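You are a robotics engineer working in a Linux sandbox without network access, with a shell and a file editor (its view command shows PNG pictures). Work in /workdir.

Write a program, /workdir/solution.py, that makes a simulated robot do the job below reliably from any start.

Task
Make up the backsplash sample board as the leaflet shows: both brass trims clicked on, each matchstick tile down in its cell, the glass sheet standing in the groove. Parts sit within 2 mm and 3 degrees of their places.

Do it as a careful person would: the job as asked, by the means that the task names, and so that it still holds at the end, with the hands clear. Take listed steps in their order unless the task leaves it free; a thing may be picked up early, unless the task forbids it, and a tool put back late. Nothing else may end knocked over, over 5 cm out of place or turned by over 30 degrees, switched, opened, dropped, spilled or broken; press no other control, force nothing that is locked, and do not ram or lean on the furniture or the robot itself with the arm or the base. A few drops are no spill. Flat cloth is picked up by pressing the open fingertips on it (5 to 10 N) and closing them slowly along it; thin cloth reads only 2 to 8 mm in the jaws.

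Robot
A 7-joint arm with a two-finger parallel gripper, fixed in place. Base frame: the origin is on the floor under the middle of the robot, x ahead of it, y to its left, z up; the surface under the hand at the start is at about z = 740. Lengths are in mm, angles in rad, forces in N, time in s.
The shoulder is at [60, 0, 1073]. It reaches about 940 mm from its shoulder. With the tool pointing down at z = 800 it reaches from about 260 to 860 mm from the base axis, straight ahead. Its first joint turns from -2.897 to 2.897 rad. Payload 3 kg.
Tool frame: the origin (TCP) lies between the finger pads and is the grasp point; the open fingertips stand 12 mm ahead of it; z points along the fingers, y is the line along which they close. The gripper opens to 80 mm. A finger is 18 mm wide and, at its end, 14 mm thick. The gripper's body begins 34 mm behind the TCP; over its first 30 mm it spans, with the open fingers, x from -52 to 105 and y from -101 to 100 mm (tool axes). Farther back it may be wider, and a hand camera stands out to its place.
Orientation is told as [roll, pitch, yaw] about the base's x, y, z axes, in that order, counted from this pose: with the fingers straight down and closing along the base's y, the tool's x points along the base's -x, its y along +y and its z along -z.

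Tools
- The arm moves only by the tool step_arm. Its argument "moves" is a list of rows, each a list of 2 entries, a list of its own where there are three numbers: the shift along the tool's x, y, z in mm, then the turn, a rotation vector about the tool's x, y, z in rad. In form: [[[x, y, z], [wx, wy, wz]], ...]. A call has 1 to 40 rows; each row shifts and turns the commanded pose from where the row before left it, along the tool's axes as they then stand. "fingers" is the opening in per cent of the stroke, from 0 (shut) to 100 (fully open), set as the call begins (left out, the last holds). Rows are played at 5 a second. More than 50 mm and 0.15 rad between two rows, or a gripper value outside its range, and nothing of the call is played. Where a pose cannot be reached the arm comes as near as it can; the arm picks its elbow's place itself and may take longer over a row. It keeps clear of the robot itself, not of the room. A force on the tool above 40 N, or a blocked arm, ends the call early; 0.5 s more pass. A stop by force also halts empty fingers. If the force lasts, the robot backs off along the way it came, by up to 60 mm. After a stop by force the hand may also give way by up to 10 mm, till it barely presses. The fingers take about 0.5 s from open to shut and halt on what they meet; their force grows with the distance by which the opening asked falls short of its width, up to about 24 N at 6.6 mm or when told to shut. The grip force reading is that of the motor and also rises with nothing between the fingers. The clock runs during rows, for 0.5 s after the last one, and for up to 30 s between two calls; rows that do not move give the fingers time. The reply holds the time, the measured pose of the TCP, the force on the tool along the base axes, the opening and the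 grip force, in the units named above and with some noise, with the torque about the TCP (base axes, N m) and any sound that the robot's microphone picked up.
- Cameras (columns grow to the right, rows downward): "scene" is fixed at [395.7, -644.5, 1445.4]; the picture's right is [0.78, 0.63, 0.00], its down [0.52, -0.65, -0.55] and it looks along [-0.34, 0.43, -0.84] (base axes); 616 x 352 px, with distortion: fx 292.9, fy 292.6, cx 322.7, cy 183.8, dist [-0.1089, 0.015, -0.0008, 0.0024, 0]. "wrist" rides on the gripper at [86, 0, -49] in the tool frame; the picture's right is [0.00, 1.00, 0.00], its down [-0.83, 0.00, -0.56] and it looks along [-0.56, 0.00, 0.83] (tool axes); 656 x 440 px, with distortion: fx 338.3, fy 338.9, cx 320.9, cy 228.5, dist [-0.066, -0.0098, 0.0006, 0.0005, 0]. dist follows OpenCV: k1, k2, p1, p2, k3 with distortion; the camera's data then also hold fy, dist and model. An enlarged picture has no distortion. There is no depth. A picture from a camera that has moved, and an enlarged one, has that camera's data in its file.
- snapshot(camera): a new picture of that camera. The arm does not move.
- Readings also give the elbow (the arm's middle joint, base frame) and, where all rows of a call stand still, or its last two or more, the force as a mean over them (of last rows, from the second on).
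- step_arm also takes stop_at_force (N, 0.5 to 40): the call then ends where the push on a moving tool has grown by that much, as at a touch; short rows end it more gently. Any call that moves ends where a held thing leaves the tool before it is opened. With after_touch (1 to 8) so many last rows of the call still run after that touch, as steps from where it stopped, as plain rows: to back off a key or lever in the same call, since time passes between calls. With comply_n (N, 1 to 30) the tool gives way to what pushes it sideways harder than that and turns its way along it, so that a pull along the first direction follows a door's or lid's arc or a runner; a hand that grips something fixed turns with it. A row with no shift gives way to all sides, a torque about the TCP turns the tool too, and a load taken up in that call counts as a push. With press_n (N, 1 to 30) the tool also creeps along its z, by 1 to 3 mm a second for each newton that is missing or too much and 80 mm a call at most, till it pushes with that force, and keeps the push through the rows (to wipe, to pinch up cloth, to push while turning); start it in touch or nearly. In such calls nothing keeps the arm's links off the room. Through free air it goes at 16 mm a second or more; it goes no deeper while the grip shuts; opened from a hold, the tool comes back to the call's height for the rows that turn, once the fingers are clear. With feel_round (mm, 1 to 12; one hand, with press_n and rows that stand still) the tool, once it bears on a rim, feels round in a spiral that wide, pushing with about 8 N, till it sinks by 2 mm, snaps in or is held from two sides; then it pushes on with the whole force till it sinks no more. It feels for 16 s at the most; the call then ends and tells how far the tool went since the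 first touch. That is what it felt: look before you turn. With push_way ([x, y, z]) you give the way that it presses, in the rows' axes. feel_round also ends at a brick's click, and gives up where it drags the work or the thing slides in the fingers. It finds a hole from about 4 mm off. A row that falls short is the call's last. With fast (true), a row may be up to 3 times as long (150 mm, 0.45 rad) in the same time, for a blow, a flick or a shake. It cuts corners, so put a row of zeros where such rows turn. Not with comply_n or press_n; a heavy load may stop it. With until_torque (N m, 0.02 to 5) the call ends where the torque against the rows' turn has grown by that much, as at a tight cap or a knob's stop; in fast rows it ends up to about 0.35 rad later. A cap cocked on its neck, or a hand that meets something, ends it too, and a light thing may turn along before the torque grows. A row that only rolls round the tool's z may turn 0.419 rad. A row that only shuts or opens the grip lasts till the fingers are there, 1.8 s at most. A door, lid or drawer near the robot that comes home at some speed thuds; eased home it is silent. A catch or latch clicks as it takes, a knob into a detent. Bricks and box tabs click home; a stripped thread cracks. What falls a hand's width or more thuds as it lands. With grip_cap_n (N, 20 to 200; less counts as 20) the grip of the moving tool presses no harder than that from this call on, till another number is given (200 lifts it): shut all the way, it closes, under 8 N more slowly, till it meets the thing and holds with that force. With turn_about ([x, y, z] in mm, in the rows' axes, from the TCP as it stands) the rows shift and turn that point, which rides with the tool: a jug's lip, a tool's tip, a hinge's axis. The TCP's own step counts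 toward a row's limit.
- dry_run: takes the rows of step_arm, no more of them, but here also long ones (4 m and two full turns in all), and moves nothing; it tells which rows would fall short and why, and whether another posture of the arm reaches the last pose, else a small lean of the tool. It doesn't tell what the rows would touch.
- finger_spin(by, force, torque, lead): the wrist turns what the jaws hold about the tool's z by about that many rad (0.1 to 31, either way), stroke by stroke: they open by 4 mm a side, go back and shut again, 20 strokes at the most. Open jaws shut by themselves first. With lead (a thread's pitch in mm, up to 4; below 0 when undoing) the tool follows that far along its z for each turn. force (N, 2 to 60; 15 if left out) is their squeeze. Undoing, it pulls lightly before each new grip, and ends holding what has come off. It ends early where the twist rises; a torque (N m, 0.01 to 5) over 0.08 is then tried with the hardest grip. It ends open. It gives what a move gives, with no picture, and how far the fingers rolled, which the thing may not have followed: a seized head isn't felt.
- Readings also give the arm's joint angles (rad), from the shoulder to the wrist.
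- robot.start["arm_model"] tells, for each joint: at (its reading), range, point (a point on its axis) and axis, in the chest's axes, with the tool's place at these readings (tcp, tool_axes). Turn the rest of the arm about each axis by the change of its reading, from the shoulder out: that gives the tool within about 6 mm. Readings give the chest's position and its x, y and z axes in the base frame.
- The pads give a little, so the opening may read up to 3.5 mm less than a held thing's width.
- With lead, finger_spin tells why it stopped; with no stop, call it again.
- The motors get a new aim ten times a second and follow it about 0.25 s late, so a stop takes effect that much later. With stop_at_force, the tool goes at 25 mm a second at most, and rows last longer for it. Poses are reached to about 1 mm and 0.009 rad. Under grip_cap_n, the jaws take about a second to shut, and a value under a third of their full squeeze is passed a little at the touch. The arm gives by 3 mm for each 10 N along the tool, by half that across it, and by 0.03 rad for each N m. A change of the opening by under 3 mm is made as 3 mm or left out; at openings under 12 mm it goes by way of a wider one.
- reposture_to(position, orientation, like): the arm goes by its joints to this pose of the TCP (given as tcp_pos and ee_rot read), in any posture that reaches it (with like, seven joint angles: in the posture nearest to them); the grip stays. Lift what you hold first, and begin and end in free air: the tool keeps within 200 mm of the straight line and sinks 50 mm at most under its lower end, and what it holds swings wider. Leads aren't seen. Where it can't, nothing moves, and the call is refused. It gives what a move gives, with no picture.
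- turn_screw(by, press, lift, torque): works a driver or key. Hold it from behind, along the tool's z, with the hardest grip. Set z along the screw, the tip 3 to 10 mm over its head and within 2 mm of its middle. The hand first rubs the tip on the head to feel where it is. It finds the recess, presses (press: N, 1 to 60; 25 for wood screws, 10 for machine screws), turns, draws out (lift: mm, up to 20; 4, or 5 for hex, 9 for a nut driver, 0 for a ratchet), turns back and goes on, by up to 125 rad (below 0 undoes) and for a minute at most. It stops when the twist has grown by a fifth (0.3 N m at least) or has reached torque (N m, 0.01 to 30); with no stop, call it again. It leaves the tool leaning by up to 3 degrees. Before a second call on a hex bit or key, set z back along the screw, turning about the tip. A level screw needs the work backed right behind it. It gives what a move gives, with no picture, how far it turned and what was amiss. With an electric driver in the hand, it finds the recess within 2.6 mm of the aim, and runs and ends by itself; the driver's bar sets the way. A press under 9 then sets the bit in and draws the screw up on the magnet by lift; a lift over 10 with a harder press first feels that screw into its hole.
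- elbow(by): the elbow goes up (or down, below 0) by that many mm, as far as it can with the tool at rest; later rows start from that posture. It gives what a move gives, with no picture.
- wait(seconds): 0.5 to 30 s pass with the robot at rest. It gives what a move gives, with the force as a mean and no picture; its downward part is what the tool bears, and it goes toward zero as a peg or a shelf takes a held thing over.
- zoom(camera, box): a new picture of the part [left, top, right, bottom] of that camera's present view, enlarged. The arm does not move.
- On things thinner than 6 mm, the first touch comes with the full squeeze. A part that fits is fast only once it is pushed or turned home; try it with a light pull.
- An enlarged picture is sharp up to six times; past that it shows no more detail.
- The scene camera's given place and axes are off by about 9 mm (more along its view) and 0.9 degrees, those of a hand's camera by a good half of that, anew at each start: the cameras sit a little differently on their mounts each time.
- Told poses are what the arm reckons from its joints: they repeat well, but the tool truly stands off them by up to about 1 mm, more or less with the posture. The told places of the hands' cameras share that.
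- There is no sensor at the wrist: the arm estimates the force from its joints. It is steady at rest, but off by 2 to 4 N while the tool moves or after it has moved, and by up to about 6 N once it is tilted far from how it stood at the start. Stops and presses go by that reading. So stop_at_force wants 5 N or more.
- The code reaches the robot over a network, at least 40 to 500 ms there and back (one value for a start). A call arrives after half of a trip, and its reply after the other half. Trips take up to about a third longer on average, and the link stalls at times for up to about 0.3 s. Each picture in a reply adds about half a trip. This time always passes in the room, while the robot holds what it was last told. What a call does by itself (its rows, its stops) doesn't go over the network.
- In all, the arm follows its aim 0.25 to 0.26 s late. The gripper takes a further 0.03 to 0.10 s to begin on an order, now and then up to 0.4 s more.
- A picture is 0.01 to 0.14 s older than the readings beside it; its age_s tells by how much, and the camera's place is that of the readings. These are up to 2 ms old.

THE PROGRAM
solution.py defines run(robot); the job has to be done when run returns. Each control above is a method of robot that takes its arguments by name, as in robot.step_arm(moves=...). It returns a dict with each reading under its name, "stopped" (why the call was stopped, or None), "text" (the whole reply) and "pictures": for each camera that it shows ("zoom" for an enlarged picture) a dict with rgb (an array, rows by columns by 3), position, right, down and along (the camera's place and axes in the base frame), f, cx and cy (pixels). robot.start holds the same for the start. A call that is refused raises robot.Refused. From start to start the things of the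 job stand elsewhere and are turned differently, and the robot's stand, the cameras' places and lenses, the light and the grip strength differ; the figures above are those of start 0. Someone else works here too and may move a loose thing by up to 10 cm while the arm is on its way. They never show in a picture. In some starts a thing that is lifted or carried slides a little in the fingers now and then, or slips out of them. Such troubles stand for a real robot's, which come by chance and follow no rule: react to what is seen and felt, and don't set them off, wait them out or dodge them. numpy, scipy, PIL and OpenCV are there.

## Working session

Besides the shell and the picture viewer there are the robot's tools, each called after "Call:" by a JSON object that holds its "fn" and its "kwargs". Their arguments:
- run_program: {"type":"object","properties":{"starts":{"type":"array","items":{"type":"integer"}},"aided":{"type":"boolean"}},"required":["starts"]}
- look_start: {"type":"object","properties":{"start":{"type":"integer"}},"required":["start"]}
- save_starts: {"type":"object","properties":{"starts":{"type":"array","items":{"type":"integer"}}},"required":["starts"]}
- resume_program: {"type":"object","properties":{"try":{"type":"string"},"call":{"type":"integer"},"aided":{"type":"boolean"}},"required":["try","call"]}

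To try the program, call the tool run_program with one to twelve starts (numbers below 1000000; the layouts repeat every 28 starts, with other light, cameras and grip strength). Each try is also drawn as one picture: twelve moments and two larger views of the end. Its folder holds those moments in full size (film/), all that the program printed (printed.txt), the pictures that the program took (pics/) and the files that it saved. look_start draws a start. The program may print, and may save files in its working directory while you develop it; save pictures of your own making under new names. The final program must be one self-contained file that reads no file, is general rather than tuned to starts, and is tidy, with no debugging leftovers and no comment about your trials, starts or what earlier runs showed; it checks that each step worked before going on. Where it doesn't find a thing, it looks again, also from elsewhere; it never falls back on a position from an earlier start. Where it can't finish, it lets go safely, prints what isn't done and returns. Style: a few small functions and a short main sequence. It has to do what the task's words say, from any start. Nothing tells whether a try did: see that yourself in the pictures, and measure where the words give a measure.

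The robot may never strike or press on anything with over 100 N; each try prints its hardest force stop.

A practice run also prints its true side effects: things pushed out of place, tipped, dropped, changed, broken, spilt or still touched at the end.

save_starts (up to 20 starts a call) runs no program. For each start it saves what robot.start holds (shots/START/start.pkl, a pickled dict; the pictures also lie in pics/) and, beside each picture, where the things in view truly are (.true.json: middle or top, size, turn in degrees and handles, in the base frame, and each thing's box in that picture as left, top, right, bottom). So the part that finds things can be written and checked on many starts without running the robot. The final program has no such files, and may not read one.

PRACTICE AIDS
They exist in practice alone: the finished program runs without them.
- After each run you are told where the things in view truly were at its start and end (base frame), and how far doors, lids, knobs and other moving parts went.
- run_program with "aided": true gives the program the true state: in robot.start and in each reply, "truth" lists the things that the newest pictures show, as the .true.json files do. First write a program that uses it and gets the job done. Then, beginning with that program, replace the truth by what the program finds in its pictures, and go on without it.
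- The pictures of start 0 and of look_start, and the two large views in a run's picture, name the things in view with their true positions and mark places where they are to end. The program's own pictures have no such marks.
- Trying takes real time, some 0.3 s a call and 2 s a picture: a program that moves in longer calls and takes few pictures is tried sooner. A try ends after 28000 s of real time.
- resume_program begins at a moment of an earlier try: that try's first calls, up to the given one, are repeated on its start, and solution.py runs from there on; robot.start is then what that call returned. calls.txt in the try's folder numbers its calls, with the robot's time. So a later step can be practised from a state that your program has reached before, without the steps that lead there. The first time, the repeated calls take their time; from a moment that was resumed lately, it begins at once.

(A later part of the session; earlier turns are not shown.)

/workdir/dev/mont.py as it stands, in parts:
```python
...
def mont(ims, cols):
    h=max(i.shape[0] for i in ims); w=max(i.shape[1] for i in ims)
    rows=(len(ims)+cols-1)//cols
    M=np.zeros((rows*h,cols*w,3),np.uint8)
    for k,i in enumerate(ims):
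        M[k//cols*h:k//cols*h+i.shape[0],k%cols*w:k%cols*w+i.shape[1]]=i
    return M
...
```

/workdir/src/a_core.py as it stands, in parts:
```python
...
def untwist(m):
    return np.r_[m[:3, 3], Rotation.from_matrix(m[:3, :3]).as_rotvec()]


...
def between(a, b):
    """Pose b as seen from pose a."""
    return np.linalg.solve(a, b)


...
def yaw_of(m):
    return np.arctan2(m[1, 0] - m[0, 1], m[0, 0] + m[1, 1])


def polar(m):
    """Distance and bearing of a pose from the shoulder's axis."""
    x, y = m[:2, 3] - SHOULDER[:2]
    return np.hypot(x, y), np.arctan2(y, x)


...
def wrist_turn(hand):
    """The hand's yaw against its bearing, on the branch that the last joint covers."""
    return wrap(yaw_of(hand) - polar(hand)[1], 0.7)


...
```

```bash
cd /workdir && ls && ls src dev runs v | head -150 && cat src/a_core.py
```

```text
dev
pics
runs
shots
solution.py
src
start0
v
dev:
base.py
collect.py
fit1.py
fit2.py
fit3.py
mont.py
short.py
t2.py
t_board.py
x0.pkl

runs:
002_start1
004_start0
005_start0
006_start0
007_start0
008_start0
009_start0
009_start1
009_start11
009_start13
009_start17
009_start2
009_start3
009_start4
009_start5
009_start7

src:
a_core.py
b_look.py

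v:
a.png
b.png
"""Make up the backsplash sample board: two brass trims, sixteen tiles and a glass sheet.

Lengths are in mm. A pose is a 4 x 4 matrix. The hand's frame has its origin at the TCP, z up
along the fingers, y along their stroke and the camera on its -x side. The board's frame has its
origin in the middle of the cells' floor, x toward the groove and z up. A part's frame has its
origin in the part's middle, x along its length and z up.
"""
import itertools
from dataclasses import dataclass

import cv2
import numpy as np
from scipy import ndimage
from scipy.optimize import least_squares
from scipy.spatial.transform import Rotation

# The leaflet's rows in its order, from the groove forward; each from left to right, with the
# tiles' lengths in cell units.
ROWS = (
    (("teal", 3), ("white", 2), ("blue", 3)),
    (("white", 4), ("grey", 4)),
    (("blue", 2), ("teal", 3), ("white", 3)),
    (("grey", 3), ("white", 3), ("teal", 2)),
    (("teal", 4), ("blue", 4)),
    (("white", 2), ("grey", 4), ("blue", 2)),
)

# The kit.
CELL_UNIT, ROW_PITCH, JOINT = 26.0, 19.0, 4.0
RIB_PROFILE = np.array([[1.6, 0.0], [1.6, 2.1], [0.0, 5.4]])
CELL_FLOOR = 21.0
TILE_WIDTH, TILE_HEIGHT = 15.0, 10.0
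TRIM_SIZE, TRIM_Y, TRIM_TOP = (114.5, 13.8, 12.0), 114.4, 11.6
GLASS_SIZE, GROOVE_X, GROOVE_FLOOR, RACK_FLOOR = (200.0, 6.0, 90.0), 82.8, 0.0, 8.0

# The robot.
SURFACE_Z = 740.0
SHOULDER = np.array([60.0, 0.0, 1073.0])
TOOL_AXES = np.diag([-1.0, 1.0, -1.0])
TIP, PAD_FRONT, PAD_THICKNESS, STROKE = 12.4, 8.8, 9.35, 80.0
CAMERA_MOUNT = np.array([[0, 0.8270, 0.5622, -85.9], [1, 0, 0, 0.1], [0, 0.5622, -0.8270, 49.35], [0, 0, 0, 1]])
WHOLE_PICTURE = (0, 0, 656, 440)
STILL = [[0, 0, 0], [0, 0, 0]]


class Trouble(Exception):
    """A step could not be done."""


# ---------------------------------------------------------------- poses

def pose(x=0.0, y=0.0, z=0.0, yaw=0.0, pitch=0.0, roll=0.0):
    m = np.eye(4)
    m[:3, :3] = Rotation.from_euler("xyz", [roll, pitch, yaw]).as_matrix()
    m[:3, 3] = x, y, z
    return m


def twist(v):
    """The pose of a shift v[:3] and a rotation vector v[3:6]."""
    m = pose(*v[:3])
    m[:3, :3] = Rotation.from_rotvec(v[3:6]).as_matrix()
    return m


def untwist(m):
    return np.r_[m[:3, 3], Rotation.from_matrix(m[:3, :3]).as_rotvec()]


def apply(m, points):
    return np.asarray(points, float) @ m[:3, :3].T + m[:3, 3]


def between(a, b):
    """Pose b as seen from pose a."""
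    return np.linalg.solve(a, b)


def raised(m, height):
    return pose(z=height) @ m


def wrap(angle, middle=0.0, period=2 * np.pi):
    return (angle - middle + period / 2) % period - period / 2 + middle


def yaw_of(m):
    return np.arctan2(m[1, 0] - m[0, 1], m[0, 0] + m[1, 1])


def polar(m):
    """Distance and bearing of a pose from the shoulder's axis."""
    x, y = m[:2, 3] - SHOULDER[:2]
    return np.hypot(x, y), np.arctan2(y, x)


def at_polar(distance, bearing, z, yaw=0.0):
    return pose(SHOULDER[0], yaw=bearing) @ pose(distance, 0, z, yaw)


def wrist_turn(hand):
    """The hand's yaw against its bearing, on the branch that the last joint covers."""
    return wrap(yaw_of(hand) - polar(hand)[1], 0.7)


# ---------------------------------------------------------------- the arm

class Arm:
    """Keeps the commanded pose of the hand and turns goals into rows."""

    def __init__(self, robot):
        self.robot, self.reading = robot, robot.start
        self.aim = self.measured

    @property
    def measured(self):
        roll, pitch, yaw = self.reading["ee_rot"]
        return pose(*self.reading["tcp_pos"], yaw, pitch, roll)

    @property
    def width(self):
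        return self.reading["width"]

    def follow(self, path, settle=0, **options):
        """Run through the poses; False if the arm was stopped on the way."""
        path = list(path) + [path[-1]] * settle
        for first in range(0, len(path), 40):
            leg = [self.aim] + path[first:first + 40]
            steps = [untwist(between(a, b)).reshape(2, 3) @ TOOL_AXES for a, b in zip(leg, leg[1:])]
            self.reading = self.robot.step_arm(moves=np.round(steps, 6).tolist(), **options)
            if self.reading["stopped"]:
                self.aim = self.stopping_point(leg)
                return False
            self.aim = leg[-1]
        return True

    def stopping_point(self, leg):
        """Where the commanded pose is left after a stop: on the leg, beside the measured pose."""
        poses = [m for a, b in zip(leg, leg[1:]) for m in line(a, b, 0.2)]
        gaps = [np.linalg.norm(untwist(between(m, self.measured)) * [1, 1, 1, 50, 50, 50]) for m in poses]
        return poses[np.argmin(gaps)] if min(gaps) < 2.5 else self.measured

    def move(self, goal, step=40.0, **options):
        return self.follow(line(self.aim, goal, step), **options)

    def travel(self, goal, height, **options):
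        """Rise to the height, swing round the base and come down on the goal."""
        start = raised(self.aim, max(0.0, height - self.aim[2, 3]))
        end = raised(goal, max(0.0, height - goal[2, 3]))
        return self.follow(line(self.aim, start, 30) + swing(start, end) + line(end, goal, 30), **options)

    def fingers(self, width):
        self.follow([self.aim], fingers=100 * min(width, STROKE) / STROKE)


def line(a, b, step):
    change = untwist(between(a, b))
    count = int(np.ceil(max(np.linalg.norm(change[:3]) / step, np.linalg.norm(change[3:]) / 0.13, 1e-9)))
    return [a @ twist(change * k / count) for k in range(1, count + 1)]


def swing(a, b):
    """Poses from a to b along an arc round the base, the wrist turning the way its range allows."""
    def split(m):
        upright = at_polar(*polar(m), m[2, 3], wrist_turn(m))
        return np.r_[polar(m), m[2, 3], wrist_turn(m), untwist(between(upright, m))[3:]]

    start, change = split(a), split(b) - split(a)
    length = np.linalg.norm(change[:3] * [1, max(polar(a)[0], polar(b)[0]), 1])
    turn = np.linalg.norm(np.r_[change[1] + change[3], change[4:]])
    count = int(np.ceil(max(length / 45, turn / 0.13, 1e-9)))
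    values = [start + change * k / count for k in range(1, count + 1)]
    return [at_polar(*v[:4]) @ twist(np.r_[0, 0, 0, v[4:]]) for v in values]


# ---------------------------------------------------------------- pictures and edge fitting

class View:
    """An enlarged picture of the wrist camera. The correction is that of the camera's mount
    (six values) and focal length (one)."""

    def __init__(self, picture, correction, reading=None):
        self.picture, self.correction, self.reading = picture, correction, reading
        self.rgb = picture["rgb"].astype(np.float32)
        self.told = np.eye(4)
        self.told[:3] = np.column_stack([picture[k] for k in ("right", "down", "along", "position")])
        self.hand = self.told @ np.linalg.inv(CAMERA_MOUNT)

    @property
    def camera(self):
        return self.told @ twist(self.correction)

    def project(self, points):
        seen = apply(np.linalg.inv(self.camera), points)
        focal = self.picture["f"] * (1 + self.correction[6])
        return focal * seen[..., :2] / np.maximum(seen[..., 2:], 1.0) + [self.picture["cx"], self.picture["cy"]]

    def sample(self, pixels):
        """Colours at the pixels, nan outside the picture."""
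        grid = np.clip(pixels, -9, 9999).reshape(len(pixels), -1, 2).astype(np.float32)
        colours = cv2.remap(self.rgb, grid, None, cv2.INTER_LINEAR, borderValue=(np.nan,) * 3)
        return colours.reshape(pixels.shape[:-1] + (3,))

    def behind_fingers(self, points, width):
        """Which points the fingers may hide at this opening."""
        eye = between(self.hand, self.camera)[:3, 3]
        rays = apply(np.linalg.inv(self.hand), points) - eye
        hit = eye + rays * (-PAD_FRONT - eye[0]) / np.maximum(rays[..., :1], 1e-6)
        rise, side = hit[..., 2] + TIP, np.abs(hit[..., 1]) - width / 2
        return (rise > -1.5) & (side > -0.2 * width / 2) & (side < 17 + 1.2 * np.maximum(rise - 14, 0))

    def plan(self, plane, xs, ys, width=STROKE):
        """The picture laid flat on a plane: rows along xs, columns along ys, nan where unseen."""
        points = apply(plane, np.stack(np.meshgrid(xs, ys, [0.0], indexing="ij"), -1)[:, :, 0])
        colours = self.sample(self.project(points))
        colours[self.behind_fingers(points, width)] = np.nan
        return colours


def edge(start, end, count, contrast=0):
    """Samples on an edge: place, direction, and 1 if it is brighter on its right, 0 if unknown."""
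    start, end = np.asarray(start, float), np.asarray(end, float)
    direction = (end - start) / np.linalg.norm(end - start)
    return np.c_[np.linspace(start, end, count), np.tile(np.r_[direction, contrast], (count, 1))]


def box_edges(size, eye, middle=(0, 0, 0), top_only=False):
    """The edges of a box that show from the eye."""
    half, found = np.asarray(size) / 2, []
    for axis, signs in itertools.product(range(3), itertools.product((1, -1), repeat=2)):
        corner = np.insert(signs, axis, 0)
        if np.any(corner * (eye - middle) > half) and (corner[2] == 1 or not top_only):
            reach = np.eye(3)[axis] * (half[axis] - min(2.5, half[axis] / 2))
            count = 12 if half[axis] > 15 else 2 if axis == 2 else 6
            found.append(edge(middle + corner * half - reach, middle + corner * half + reach, count))
    return np.vstack(found)


class EdgeScan:
    """The picture's contrast across each sample of a model's edges."""

    def __init__(self, view, edges, at, reach):
        self.view, self.at = view, at
        points = apply(at, edges[:, :3])
        pixels = view.project(points)
        along = view.project(apply(at, edges[:, :3] + edges[:, 3:6])) - pixels
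        along /= np.linalg.norm(along, axis=1, keepdims=True) + 1e-9
        normals = along[:, ::-1] * [-1, 1]
        scales = view.picture["f"] / np.linalg.norm(points - view.camera[:3, 3], axis=1)
        self.steps = np.arange(-reach, reach + 0.01, 0.1)
        across = pixels[:, None] + self.steps[:, None] * (scales[:, None] * normals)[:, None]
        strips = np.mean([view.sample(across + k * along[:, None]) for k in (-2, -1, 0, 1, 2)], axis=0)
        blur = max(2.0, 9.0 / np.median(scales))
        slopes = ndimage.gaussian_filter1d(np.sqrt(strips), blur, axis=1, order=1) * blur * 2.5
        signed = np.maximum(edges[:, 6:] * slopes.sum(2) / np.sqrt(3), 0)
        contrast = np.where(edges[:, 6:] == 0, np.linalg.norm(slopes, axis=2), signed)
        keep = np.isfinite(contrast[:, len(self.steps) // 2])
        self.contrast, self.points = np.nan_to_num(contrast[keep]), edges[keep, :3]
        self.pixels, self.normals = pixels[keep], (normals / scales[:, None])[keep]

    def shifts(self, at):
        """How far each sample moves across its edge, in mm, with the model at another pose."""
        return np.sum((self.view.project(apply(at, self.points)) - self.pixels) * self.normals, axis=1)

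    def gradient(self, motions):
        return np.column_stack([self.shifts(self.at @ twist(m)) for m in motions])

    def search(self, motions, reach):
        """The pose, of a grid of them along three motions, with most contrast under its edges."""
        values = np.linspace(-reach, reach, 21)
        grid = np.array(list(itertools.product(values, repeat=3)))
        strength = ndimage.gaussian_filter1d(self.contrast / (self.contrast + 2.0), max(1.0, reach / 2), axis=1)
        index = np.rint((grid @ self.gradient(motions).T - self.steps[0]) * 10).astype(int)
        scores = strength[np.arange(len(strength)), np.clip(index, 0, len(self.steps) - 1)].sum(1)
        return self.at @ twist(grid[np.argmax(scores)] @ motions)

    def peaks(self, window):
        """For each sample, where the nearest clear edge lies and whether there is one."""
        c = self.contrast
        tops = np.zeros_like(c)
        tops[:, 1:-1] = c[:, 1:-1] * ((c[:, 1:-1] > c[:, :-2]) & (c[:, 1:-1] >= c[:, 2:]))
        tops *= (tops > 0.35) * (np.abs(self.steps) <= window) / (1 + (self.steps / window * 2) ** 2)
        return self.steps[np.argmax(tops, axis=1)], tops.max(1) > 0


def motions(names, lever):
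    """Unit motions by name (x, y, z, and roll, pitch, yaw as r, p, w): 1 mm at the lever's end."""
    return np.diag([1, 1, 1] + [1 / lever] * 3)[["xyzrpw".index(n) for n in names]]


def align(view, outline, at, lever, reach=0.0, search="xyw", refine="xyw"):
    """Fit a model to the picture. outline(eye) gives its edges. Returns the pose and the share of
    the edges that the picture bears out."""
    def scan(span):
        return EdgeScan(view, outline(between(at, view.camera)[:3, 3]), at, span)

    if len(scan(1.0).points) < 12:
        return at, 0.0
    while reach >= 2.0:
        at = scan(2.2 * reach).search(motions(search, lever), reach)
        reach /= 3
    for window in (1.2, 0.7):
        edges, free = scan(3.0), motions(refine, lever)
        offsets, found = edges.peaks(window)
        gradient = edges.gradient(free)[found]
        fit = least_squares(lambda v: np.r_[gradient @ v - offsets[found], 0.15 * v], np.zeros(len(free)),
                            loss="cauchy", f_scale=0.25)
        at = at @ twist(fit.x @ free)
    return at, support(view, outline, at)


def support(view, outline, at, tolerance=0.6):
    edges = EdgeScan(view, outline(between(at, view.camera)[:3, 3]), at, 3.0)
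    return edges.peaks(tolerance)[1].mean() if len(edges.points) >= 12 else 0.0


# ---------------------------------------------------------------- the board and the camera

def cells():
    """Colour, middle (x, y) and length of each tile's cell, in the leaflet's order."""
    for index, row in enumerate(ROWS):
        left = 4 * CELL_UNIT
        for colour, units in row:
            length = units * CELL_UNIT
            yield colour, np.array([(2.5 - index) * ROW_PITCH, left - length / 2]), length
            left -= length


def cell_edges(eye, middle, length):
    """The outline of an empty cell's dark floor between its white ribs."""
    found = []
    for out in np.array([[1, 0], [0, 1], [-1, 0], [0, -1]]):
        way = np.array([-out[1], out[0]])
        half = np.array([ROW_PITCH, length]) / 2
        distances = np.abs(out) @ half - RIB_PROFILE[:, 0]
        eye_out = (eye[:2] - middle) @ out
        inmost = np.argmin((distances - eye_out) / (eye[2] - RIB_PROFILE[:, 1]))
        centre, z = middle + out * distances[inmost], RIB_PROFILE[inmost, 1]
        reach = np.abs(way) @ half - 7.5
        found.append(edge([*(centre - way * reach), z], [*(centre + way * reach), z], 4 if out[1] else 6, 1))
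    return np.vstack(found)


def grid_edges(eye):
    return np.vstack([cell_edges(eye, middle, length) for _, middle, length in cells()])


def pad_edges(width):
    """The rims of the dark pads, in the hand's frame."""
    found = []
    for side in (1, -1):
        rim, inner = side * (width / 2 + PAD_THICKNESS), side * (width / 2 + 2)
        found.append(edge([-PAD_FRONT, rim, -2 + 7 * side], [-PAD_FRONT, rim, -2 - 7 * side], 10, 1))
        found.append(edge([-PAD_FRONT, inner, -TIP], [-PAD_FRONT, rim - side * 1.5, -TIP], 8))
    return np.vstack(found)


def log_colours(colours):
    """Log brightness, blueness and greenness."""
    r, g, b = np.moveaxis(np.log(colours + 8.0), -1, 0)
    return np.stack([(r + g + b) / 3, b - r, g - 0.7 * r - 0.3 * b], axis=-1)


def rectangles(mask, xs, ys):
    """Pose, length, width and filled share of the rectangle round each patch of a plan's mask."""
    step = xs[1] - xs[0]
    for contour in cv2.findContours(mask.astype(np.uint8), cv2.RETR_EXTERNAL, cv2.CHAIN_APPROX_NONE)[0]:
        (x, y), (a, b), angle = cv2.minAreaRect(contour[:, :, ::-1].copy())
        yaw = wrap(np.radians(angle + 90 * (b > a)), 0, np.pi)
        filled = cv2.contourArea(contour) / max(a * b, 1)
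        yield pose(xs[0] + x * step, ys[0] + y * step, 0, yaw), (max(a, b) + 1) * step, (min(a, b) + 1) * step, filled


def spot_board(view):
    """Rough poses for the board: patches of its grid's size that lack the colour of wood."""
    xs, ys = np.arange(100.0, 1000, 2), np.arange(-800.0, 800, 2)
    blueness = log_colours(view.plan(pose(z=SURFACE_Z + CELL_FLOOR), xs, ys))[..., 1]
    for level in (-0.4, -0.3, -0.5, -0.2, -0.6):
        mask = cv2.morphologyEx((blueness > level).astype(np.uint8), cv2.MORPH_OPEN, np.ones((11, 11)))
        for at, length, width, filled in rectangles(mask, xs, ys):
            if 195 < length < 250 and 102 < width < 135 and filled > 0.8:
                yield pose(*at[:2, 3], SURFACE_Z + CELL_FLOOR, wrap(yaw_of(at) + np.pi / 2, polar(at)[1], np.pi))


def facing(target, distance, pitch=0.0):
    """The hand's pose that puts the target in the middle of the picture, the hand turned like it."""
    hand = target @ pose(pitch=pitch)
    return hand @ pose(*-apply(CAMERA_MOUNT, [0, 0, distance]))


def solve_camera(views, boards, pads_view, pads, width):
    """The camera's correction and the board's pose that agree best with all the views."""
    scans = [EdgeScan(v, grid_edges(between(b, v.camera)[:3, 3]), b, 3.0) for v, b in zip(views, boards)]
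    scans.append(EdgeScan(pads_view, pad_edges(width), pads, 3.0))
    peaks = [scan.peaks(0.8) for scan in scans]
    units = np.r_[1, 1, 1, 0.003, 0.003, 0.003, 0.002, 1, 1, 1, 0.01]
    level = pose(*boards[0][:3, 3], yaw_of(boards[0]))

    def misfit(values):
        pads_view.correction[:] = values[:7] * units[:7]
        models = [level @ pose(*values[7:] * units[7:])] * len(views) + [pads_view.hand]
        weights = [1.0] * len(views) + [2.0]
        errors = [w * (s.shifts(m) - offsets)[found] for s, m, w, (offsets, found) in zip(scans, models, weights, peaks)]
        return np.concatenate(errors + [0.05 * values[:6], 0.3 * values[6:7]])

    values = least_squares(misfit, np.zeros(11), loss="soft_l1", f_scale=0.3).x
    return level @ pose(*values[7:] * units[7:]), np.median(np.abs(misfit(values)))
```

```bash
cd /workdir && cat src/b_look.py dev/collect.py dev/mont.py
```

```text
class Camera:
    """The wrist camera: takes views and knows how its true mount differs from the told one."""

    def __init__(self, arm):
        self.arm, self.correction, self.offsets = arm, np.zeros(7), []
        self.last = View(arm.robot.start["pictures"]["wrist"], self.correction), arm.measured

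    def look(self, points=None):
        """A picture of the whole field, or of the part that holds the points."""
        box = WHOLE_PICTURE
        if points is not None:
            whole = View(self.arm.robot.start["pictures"]["wrist"], self.correction)
            whole.told = self.arm.measured @ CAMERA_MOUNT
            pixels = whole.project(points)
            low = np.clip(pixels.min(0), 0, np.subtract(box[2:], 110))
            box = np.r_[low, np.clip(pixels.max(0), low + 110, box[2:])].round().tolist()
        picture = self.arm.robot.zoom(camera="wrist", box=list(box))["pictures"]["zoom"]
        return View(picture, self.correction, self.arm.measured)


def corners(at, size):
    return apply(at, np.array(list(itertools.product((-0.5, 0.5), repeat=3))) * size)


def overlook(distance, bearing, yaw, height=450.0):
    """The hand's pose for a picture of the table from above."""
    hand = at_polar(distance, bearing, SURFACE_Z + height, yaw) @ pose(pitch=0.45)
    return hand @ pose(*-CAMERA_MOUNT[:3, 3])


def find_board(arm, camera):
    """Look over the table till the board's grid shows. Returns its pose and the view."""
    for bearing in (0.0, -0.7, 0.7, -1.4, 1.4):
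        arm.travel(overlook(500, bearing, 0.0), SURFACE_Z + 250, settle=1, fingers=100)
        wide = camera.look()
        for guess in spot_board(wide):
            arm.travel(facing(guess, 330, 0.6), SURFACE_Z + 250, settle=2)
            view = camera.look(corners(guess, (170, 260, 0)))
            board, share = align(view, grid_edges, next(spot_board(view), guess), 100, 9, refine="xyzrpw")
            if share > 0.6:
                return board, view, wide
    raise Trouble("the board was not found")


def calibrate(arm, camera):
    """Find the board and, from views of it and of the pads, the camera's true mount."""
    board, view, wide = find_board(arm, camera)
    views, boards, level = [view], [board], pose(*board[:3, 3], yaw_of(board))
    for distance, yaw in ((380, -1.4), (210, -1.4), (230, 0.0), (230, 1.57)):
        arm.travel(facing(level @ pose(yaw=yaw), distance), 0, settle=2)
        view = camera.look(corners(level, (150, 240, 0)))
        guess = next(spot_board(view), level)
        board, share = align(view, grid_edges, pose(*guess[:3, 3], yaw_of(level)), 100, 9, refine="xyzrpw")
        print("cal", share, board[:3, 3])
        if share > 0.5:
            views.append(view)
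            boards.append(board)
    return level

def run(robot):
    import pickle
    np.set_printoptions(precision=2,suppress=True,linewidth=150)
    arm=Arm(robot); camera=Camera(arm); log=[]
    look=camera.look
    def rec(points=None):
        v=look(points); log.append((v.picture,arm.measured,arm.aim,arm.width)); return v
    camera.look=rec
    board=calibrate(arm,camera)
    camera.look(corners(arm.measured,(20,130,30)))
    for d in (50,30,10,-10,-30,-50):
        arm.travel(overlook(620,polar(board)[1]+np.radians(d),np.pi/2),1050,settle=1)
        print(untwist(between(arm.aim,arm.measured)),arm.reading['joint angles'])
        camera.look()
    pickle.dump((log,board),open('log.pkl','wb'))
    if abs(board[1,3])<12 and board[0,3]>570:
        arm.travel(board@pose(-100,0,2),950,fingers=0)
        for k in range(3): arm.move(arm.aim@pose(10),step=1,stop_at_force=12); print(arm.reading['tcp_pos'],arm.reading['force'],arm.reading['stopped'])
        arm.move(arm.aim@pose(-20,0,80))
import pickle, numpy as np, cv2, sys
def mont(ims, cols):
    h=max(i.shape[0] for i in ims); w=max(i.shape[1] for i in ims)
    rows=(len(ims)+cols-1)//cols
    M=np.zeros((rows*h,cols*w,3),np.uint8)
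    for k,i in enumerate(ims):
        M[k//cols*h:k//cols*h+i.shape[0],k%cols*w:k%cols*w+i.shape[1]]=i
    return M
if __name__=='__main__':
    cam=sys.argv[1]; ss=sys.argv[3:]
    ims=[]
    for s in ss:
        d=pickle.load(open(f'shots/{s}/start.pkl','rb'))
        im=d['pictures'][cam]['rgb'][:,:,::-1].copy()
        cv2.putText(im,s,(5,20),0,0.7,(0,255,255),2)
        ims.append(im)
    cv2.imwrite(sys.argv[2],mont(ims,3))
```

```bash
cd /workdir && ls runs/009_start0 runs/009_start0/pics | head -60; cat runs/009_start11/printed.txt; cat runs/009_start11/calls.txt | head -40; cat > dev/showlog.py <<'E'
import pickle,sys,cv2
sys.path.insert(0,'dev')
from mont import mont
log,board=pickle.load(open(sys.argv[1],'rb'))
a,b=int(sys.argv[2]),int(sys.argv[3])
ims=[l[0]['rgb'][:,:,::-1].copy() for l in log][a:b]
print(len(log),[i.shape for i in ims])
cv2.imwrite('v/a.png',mont(ims,int(sys.argv[4]) if len(sys.argv)>4 else 3))
E
python dev/showlog.py runs/009_start0/log.pkl 0 13 3
```

```text
runs/009_start0:
calls.txt
film
film.png
log.pkl
pics
printed.txt
solution.py

runs/009_start0/pics:
000_scene.json
000_scene.png
000_wrist.json
000_wrist.png
002_zoom.json
002_zoom.png
005_zoom.json
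005_zoom.png
008_zoom.json
008_zoom.png
010_zoom.json
010_zoom.png
013_zoom.json
013_zoom.png
016_zoom.json
016_zoom.png
017_zoom.json
017_zoom.png
020_zoom.json
020_zoom.png
022_zoom.json
022_zoom.png
025_zoom.json
025_zoom.png
027_zoom.json
027_zoom.png
030_zoom.json
030_zoom.png
032_zoom.json
032_zoom.png
cal 0.93125 [517.81 445.83 757.35]
cal 0.9094488188976378 [517.86 446.75 756.44]
cal 0.68125 [519.04 445.41 760.6 ]
cal 0.8625 [518.28 449.84 757.94]
[-50.8    7.59 -15.88   0.04   0.02  -0.11] [1.131, 0.298, 0.754, 1.665, -0.649, 1.452, -1.072]
[-57.5   13.9  -14.34   0.03   0.01  -0.12] [0.888, 0.236, 0.602, 1.698, -0.583, 1.412, -1.112]
[-64.33  18.56 -15.64   0.03   0.    -0.12] [0.665, 0.194, 0.44, 1.726, -0.534, 1.377, -1.15]
[-71.67  20.74 -19.18   0.03   0.    -0.12] [0.454, 0.175, 0.271, 1.74, -0.499, 1.356, -1.185]
[-78.07  20.56 -23.5    0.03  -0.01  -0.11] [0.246, 0.166, 0.099, 1.747, -0.463, 1.335, -1.22]
[-83.06  15.82 -30.13   0.04  -0.02  -0.12] [0.038, 0.182, -0.072, 1.737, -0.426, 1.319, -1.25]
1 5.5 s step_arm
2 5.7 s zoom
3 9.5 s step_arm
4 9.8 s zoom
5 14.2 s step_arm
6 14.4 s zoom
7 17.1 s step_arm
8 17.3 s zoom
9 21.4 s step_arm
10 21.6 s zoom
11 26.1 s step_arm
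12 26.4 s zoom
13 26.9 s zoom
14 32.4 s step_arm
15 32.6 s zoom
16 35.1 s step_arm
17 35.4 s zoom
18 37.8 s step_arm
19 38.1 s zoom
20 40.5 s step_arm
21 40.8 s zoom
22 43.3 s step_arm
23 43.6 s zoom
24 46.2 s step_arm
25 46.5 s zoom
13 [(444, 656, 3), (444, 656, 3), (444, 656, 3), (444, 656, 3), (444, 656, 3), (444, 656, 3), (444, 656, 3), (444, 656, 3), (444, 656, 3), (444, 656, 3), (444, 656, 3), (444, 656, 3), (444, 656, 3)]
```

View /workdir/v/a.png

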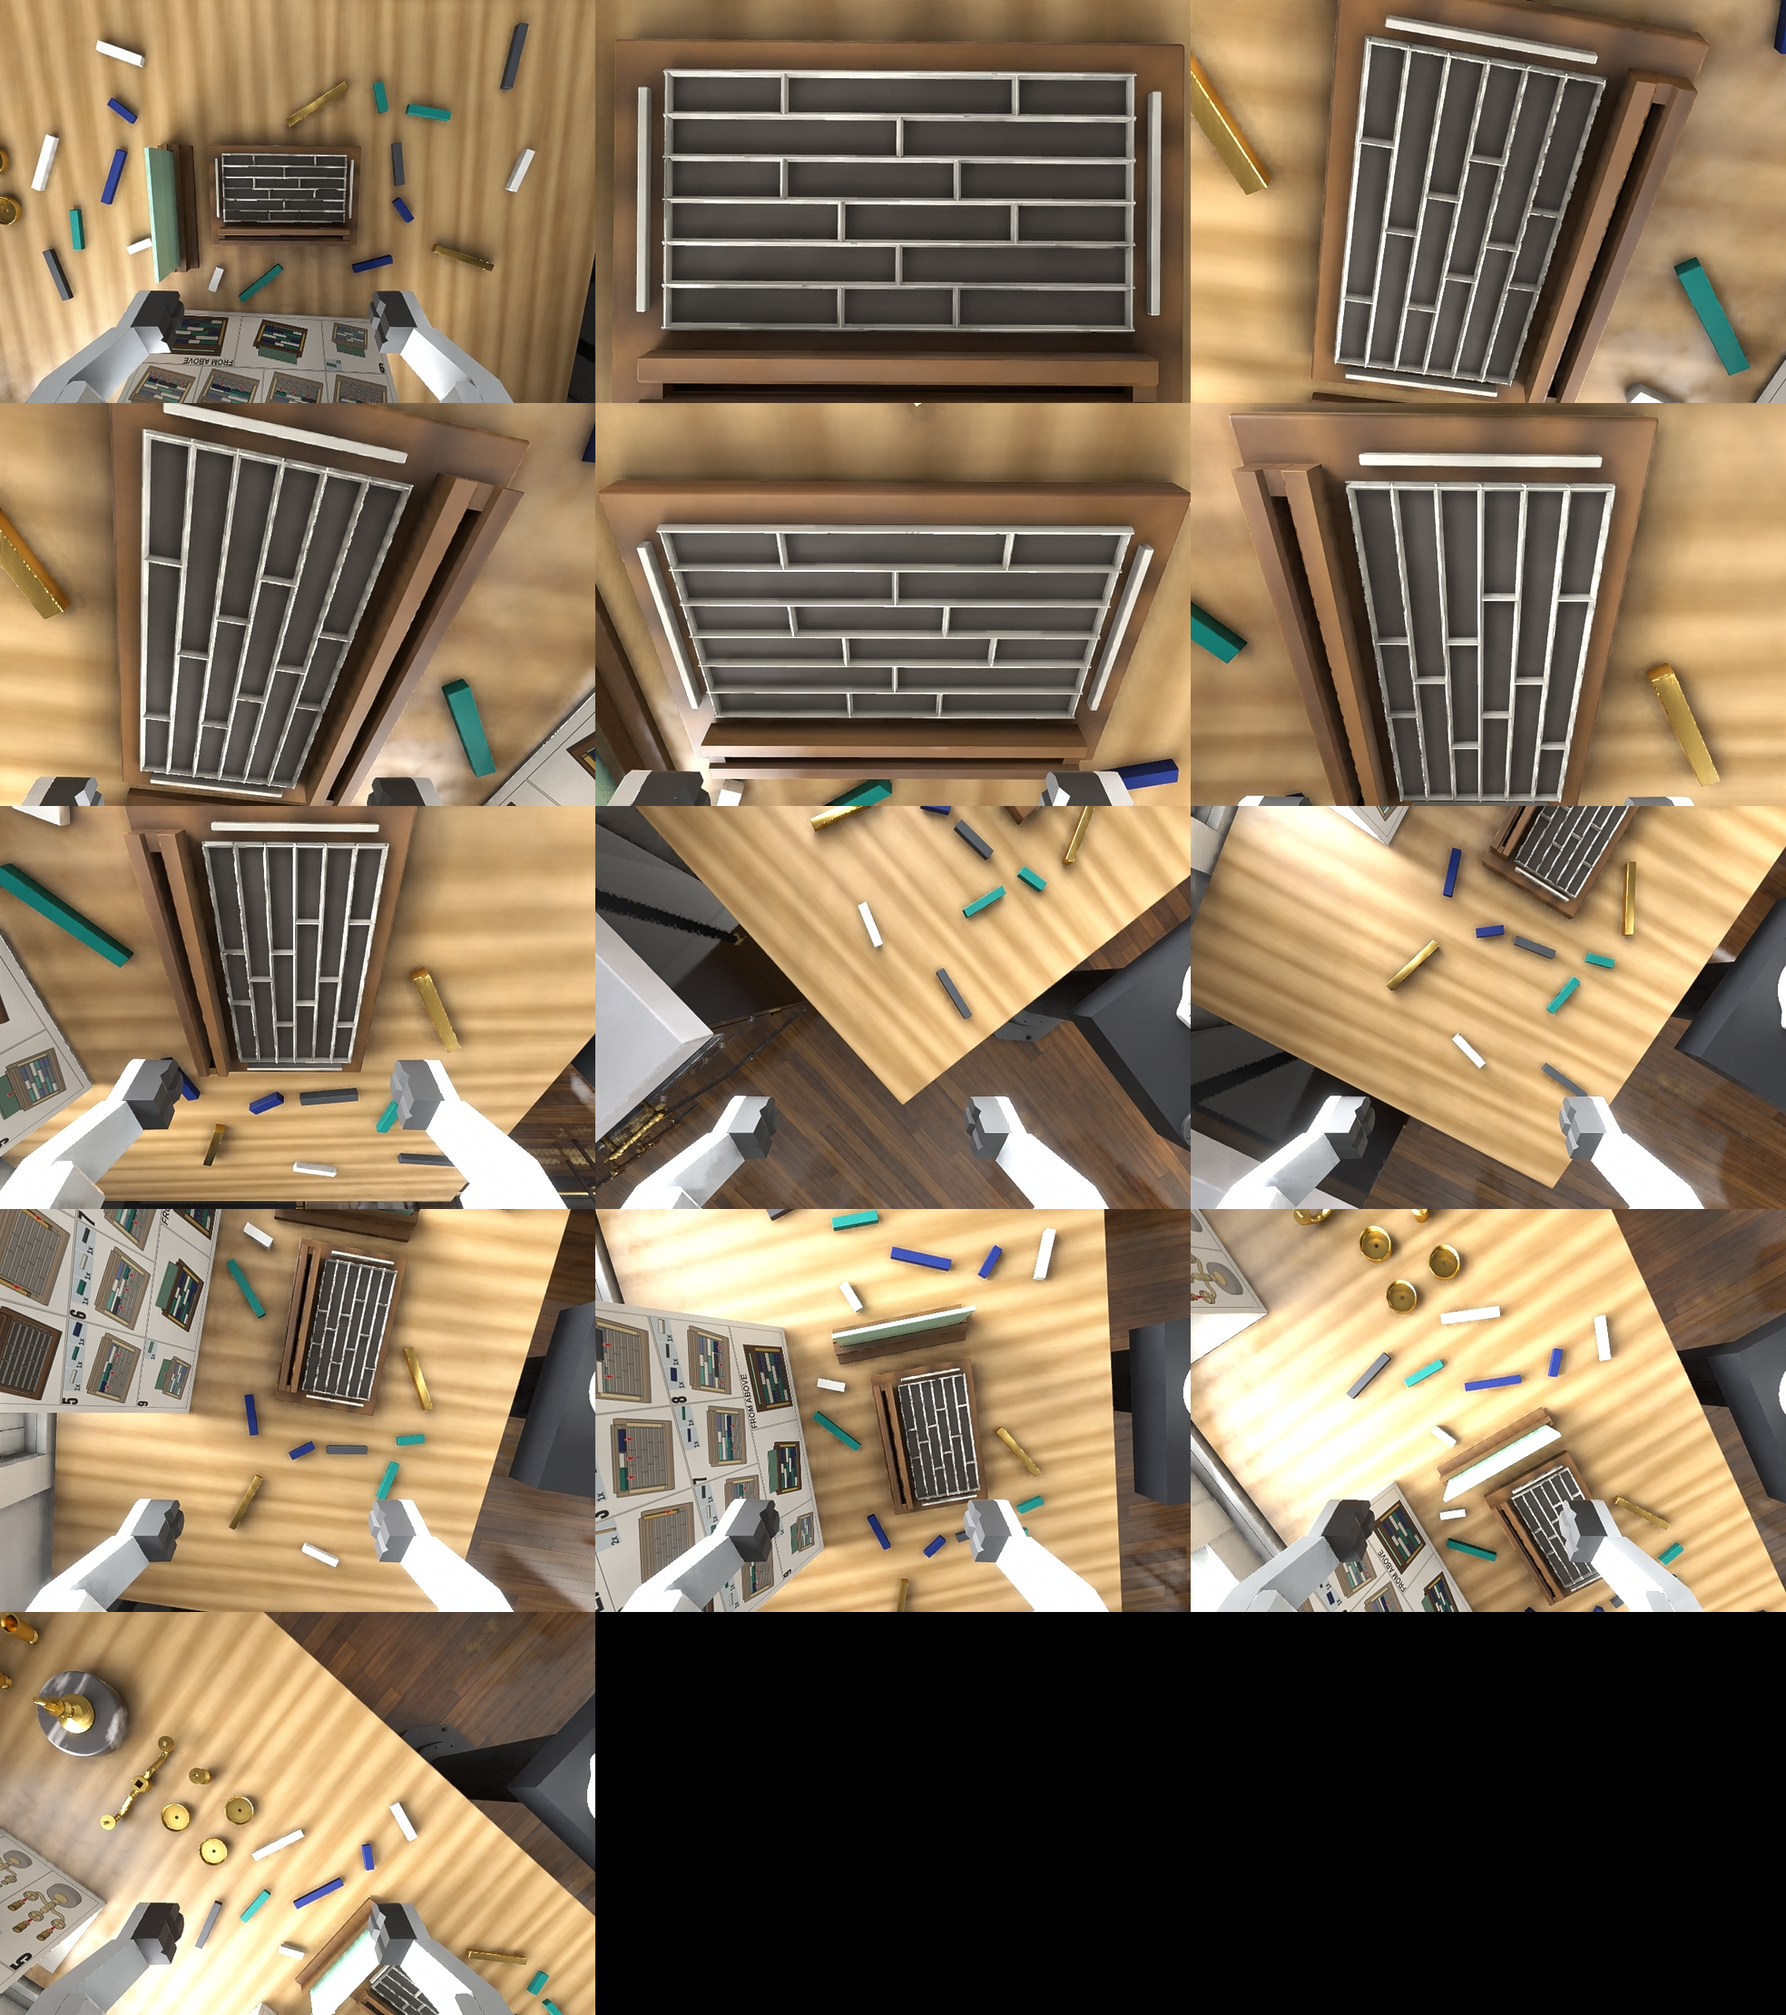

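```bash
cd /workdir && cat > dev/t_div.py <<'E'
import pickle,sys
exec(open('src/a_core.py').read())
np.set_printoptions(precision=2,suppress=True,linewidth=150)
for s in (11,1,17,13):
    log,board=pickle.load(open(f'runs/009_start{s}/log.pkl','rb'))
    print(s,board[:3,3],yaw_of(board))
    for p,m,a,w in log[:8]:
        print('  ',untwist(between(a,m)),a[:3,3],np.round(polar(a),2),round(wrist_turn(a),2))
E
python dev/t_div.py; python dev/showlog.py runs/009_start13/log.pkl 0 6 3
```

```text
11 [517.64 445.5  757.2 ] 0.7852017496210892
   [-0.31 -0.3  -0.7   0.    0.   -0.  ] [ 615.88   -0.1  1108.2 ] [555.88  -0.  ] 0.0
   [-30.45 -74.5   -2.49   0.07  -0.02  -0.1 ] [ 555.19  468.05 1001.77] [681.38   0.76] 0.03
   [ 65.29 -21.96  13.79   0.03  -0.    -0.12] [ 413.23  519.09 1022.11] [627.88   0.97] -1.59
   [ 65.49 -30.35  14.98   0.03  -0.    -0.12] [491.31 463.97 881.52] [633.47   0.82] -1.44
   [-22.79 -65.22  14.14   0.    -0.02  -0.12] [487.01 414.74 898.06] [595.27   0.77] 0.01
   [-69.45  27.31  14.74  -0.02   0.    -0.12] [548.37 414.85 898.06] [640.78   0.7 ] 1.65
   [-69.45  27.31  14.74  -0.02   0.    -0.12] [548.37 414.85 898.06] [640.78   0.7 ] 1.65
   [-50.8    7.59 -15.88   0.04   0.02  -0.11] [ -41.47  614.29 1108.2 ] [622.61   1.73] 1.48
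1 [ 444.19 -378.93  765.42] -0.7885793557978537
   [ 0.28  0.1  -0.31 -0.   -0.   -0.  ] [ 615.88   -0.1  1108.2 ] [555.88  -0.  ] 0.0
   [ 0.31 -0.32  0.25 -0.    0.   -0.  ] [ 472.05 -419.19 1001.77] [587.79  -0.79] 0.01
   [-0.33  0.38  0.17  0.   -0.   -0.  ] [ 518.1  -274.75 1030.33] [534.17  -0.54] -1.65
   [-0.03 -0.06  0.16  0.   -0.   -0.  ] [ 462.74 -352.66  889.74] [535.32  -0.72] -1.47
   [ 0.4  -0.01 -0.08  0.   -0.   -0.  ] [ 413.52 -348.21  906.28] [496.22  -0.78] -0.01
   [-0.4  -0.2   0.22  0.   -0.   -0.  ] [ 413.45 -409.57  906.28] [541.    -0.86] 1.64
   [-0.4  -0.2   0.22  0.   -0.   -0.  ] [ 413.45 -409.57  906.28] [541.    -0.86] 1.64
   [-0.12 -0.6   0.27 -0.    0.    0.  ] [ 672.1   113.93 1108.2 ] [622.61   0.18] 1.48
17 [482.4  415.88 767.18] 0.7926526034047056
   [ 0.28 -0.3  -0.31  0.    0.    0.  ] [ 615.88   -0.1  1108.2 ] [555.88  -0.  ] 0.0
   [ 0.02 -0.25  0.05 -0.    0.01  0.  ] [ 511.19  454.05 1001.77] [640.1    0.79] -0.0
   [-0.16  0.14  0.51  0.    0.    0.  ] [ 377.45  488.7  1032.09] [582.75   0.99] -1.6
   [ 0.32 -0.33  0.2  -0.    0.    0.  ] [455.93 434.15 891.5 ] [587.58   0.83] -1.44
   [-0.13  0.71 -0.14  0.   -0.    0.  ] [452.   384.9  908.04] [549.37   0.78] 0.02
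   [ 0.21 -0.42  0.26  0.   -0.   -0.  ] [513.36 385.46 908.04] [595.07   0.7 ] 1.66
   [ 0.21 -0.42  0.26  0.   -0.   -0.  ] [513.36 385.46 908.04] [595.07   0.7 ] 1.66
   [-0.33 -0.41  0.95  0.    0.    0.  ] [ -44.95  613.7  1108.2 ] [622.61   1.74] 1.48
13 [526.56  55.88 757.58] -0.003259785248059944
   [-0.07  0.    0.19  0.   -0.   -0.  ] [ 615.88   -0.1  1108.2 ] [555.88  -0.  ] 0.0
   [-0.19 -0.2  -0.09 -0.    0.   -0.  ] [ 572.01   55.9  1001.77] [515.05   0.11] -0.11
   [-0.09  0.05  0.61  0.   -0.   -0.  ] [ 505.16  181.81 1022.49] [480.85   0.39] -1.79
   [-0.26 -0.16  0.3   0.   -0.   -0.  ] [521.1   87.57 881.9 ] [469.34   0.19] -1.59
   [-0.45  0.08  0.16 -0.    0.   -0.  ] [483.15  55.92 898.44] [426.83   0.13] -0.13
   [ 0.03  0.68  0.06  0.   -0.   -0.  ] [526.48  12.47 898.44] [466.65   0.03] 1.54
   [ 0.03  0.68  0.06  0.   -0.   -0.  ] [526.48  12.47 898.44] [466.65   0.03] 1.54
   [-0.13  0.44  1.27 -0.    0.   -0.  ] [ 352.5   549.63 1108.2 ] [622.61   1.08] 1.48
13 [(444, 656, 3), (444, 656, 3), (444, 656, 3), (444, 656, 3), (444, 656, 3), (444, 656, 3)]
```

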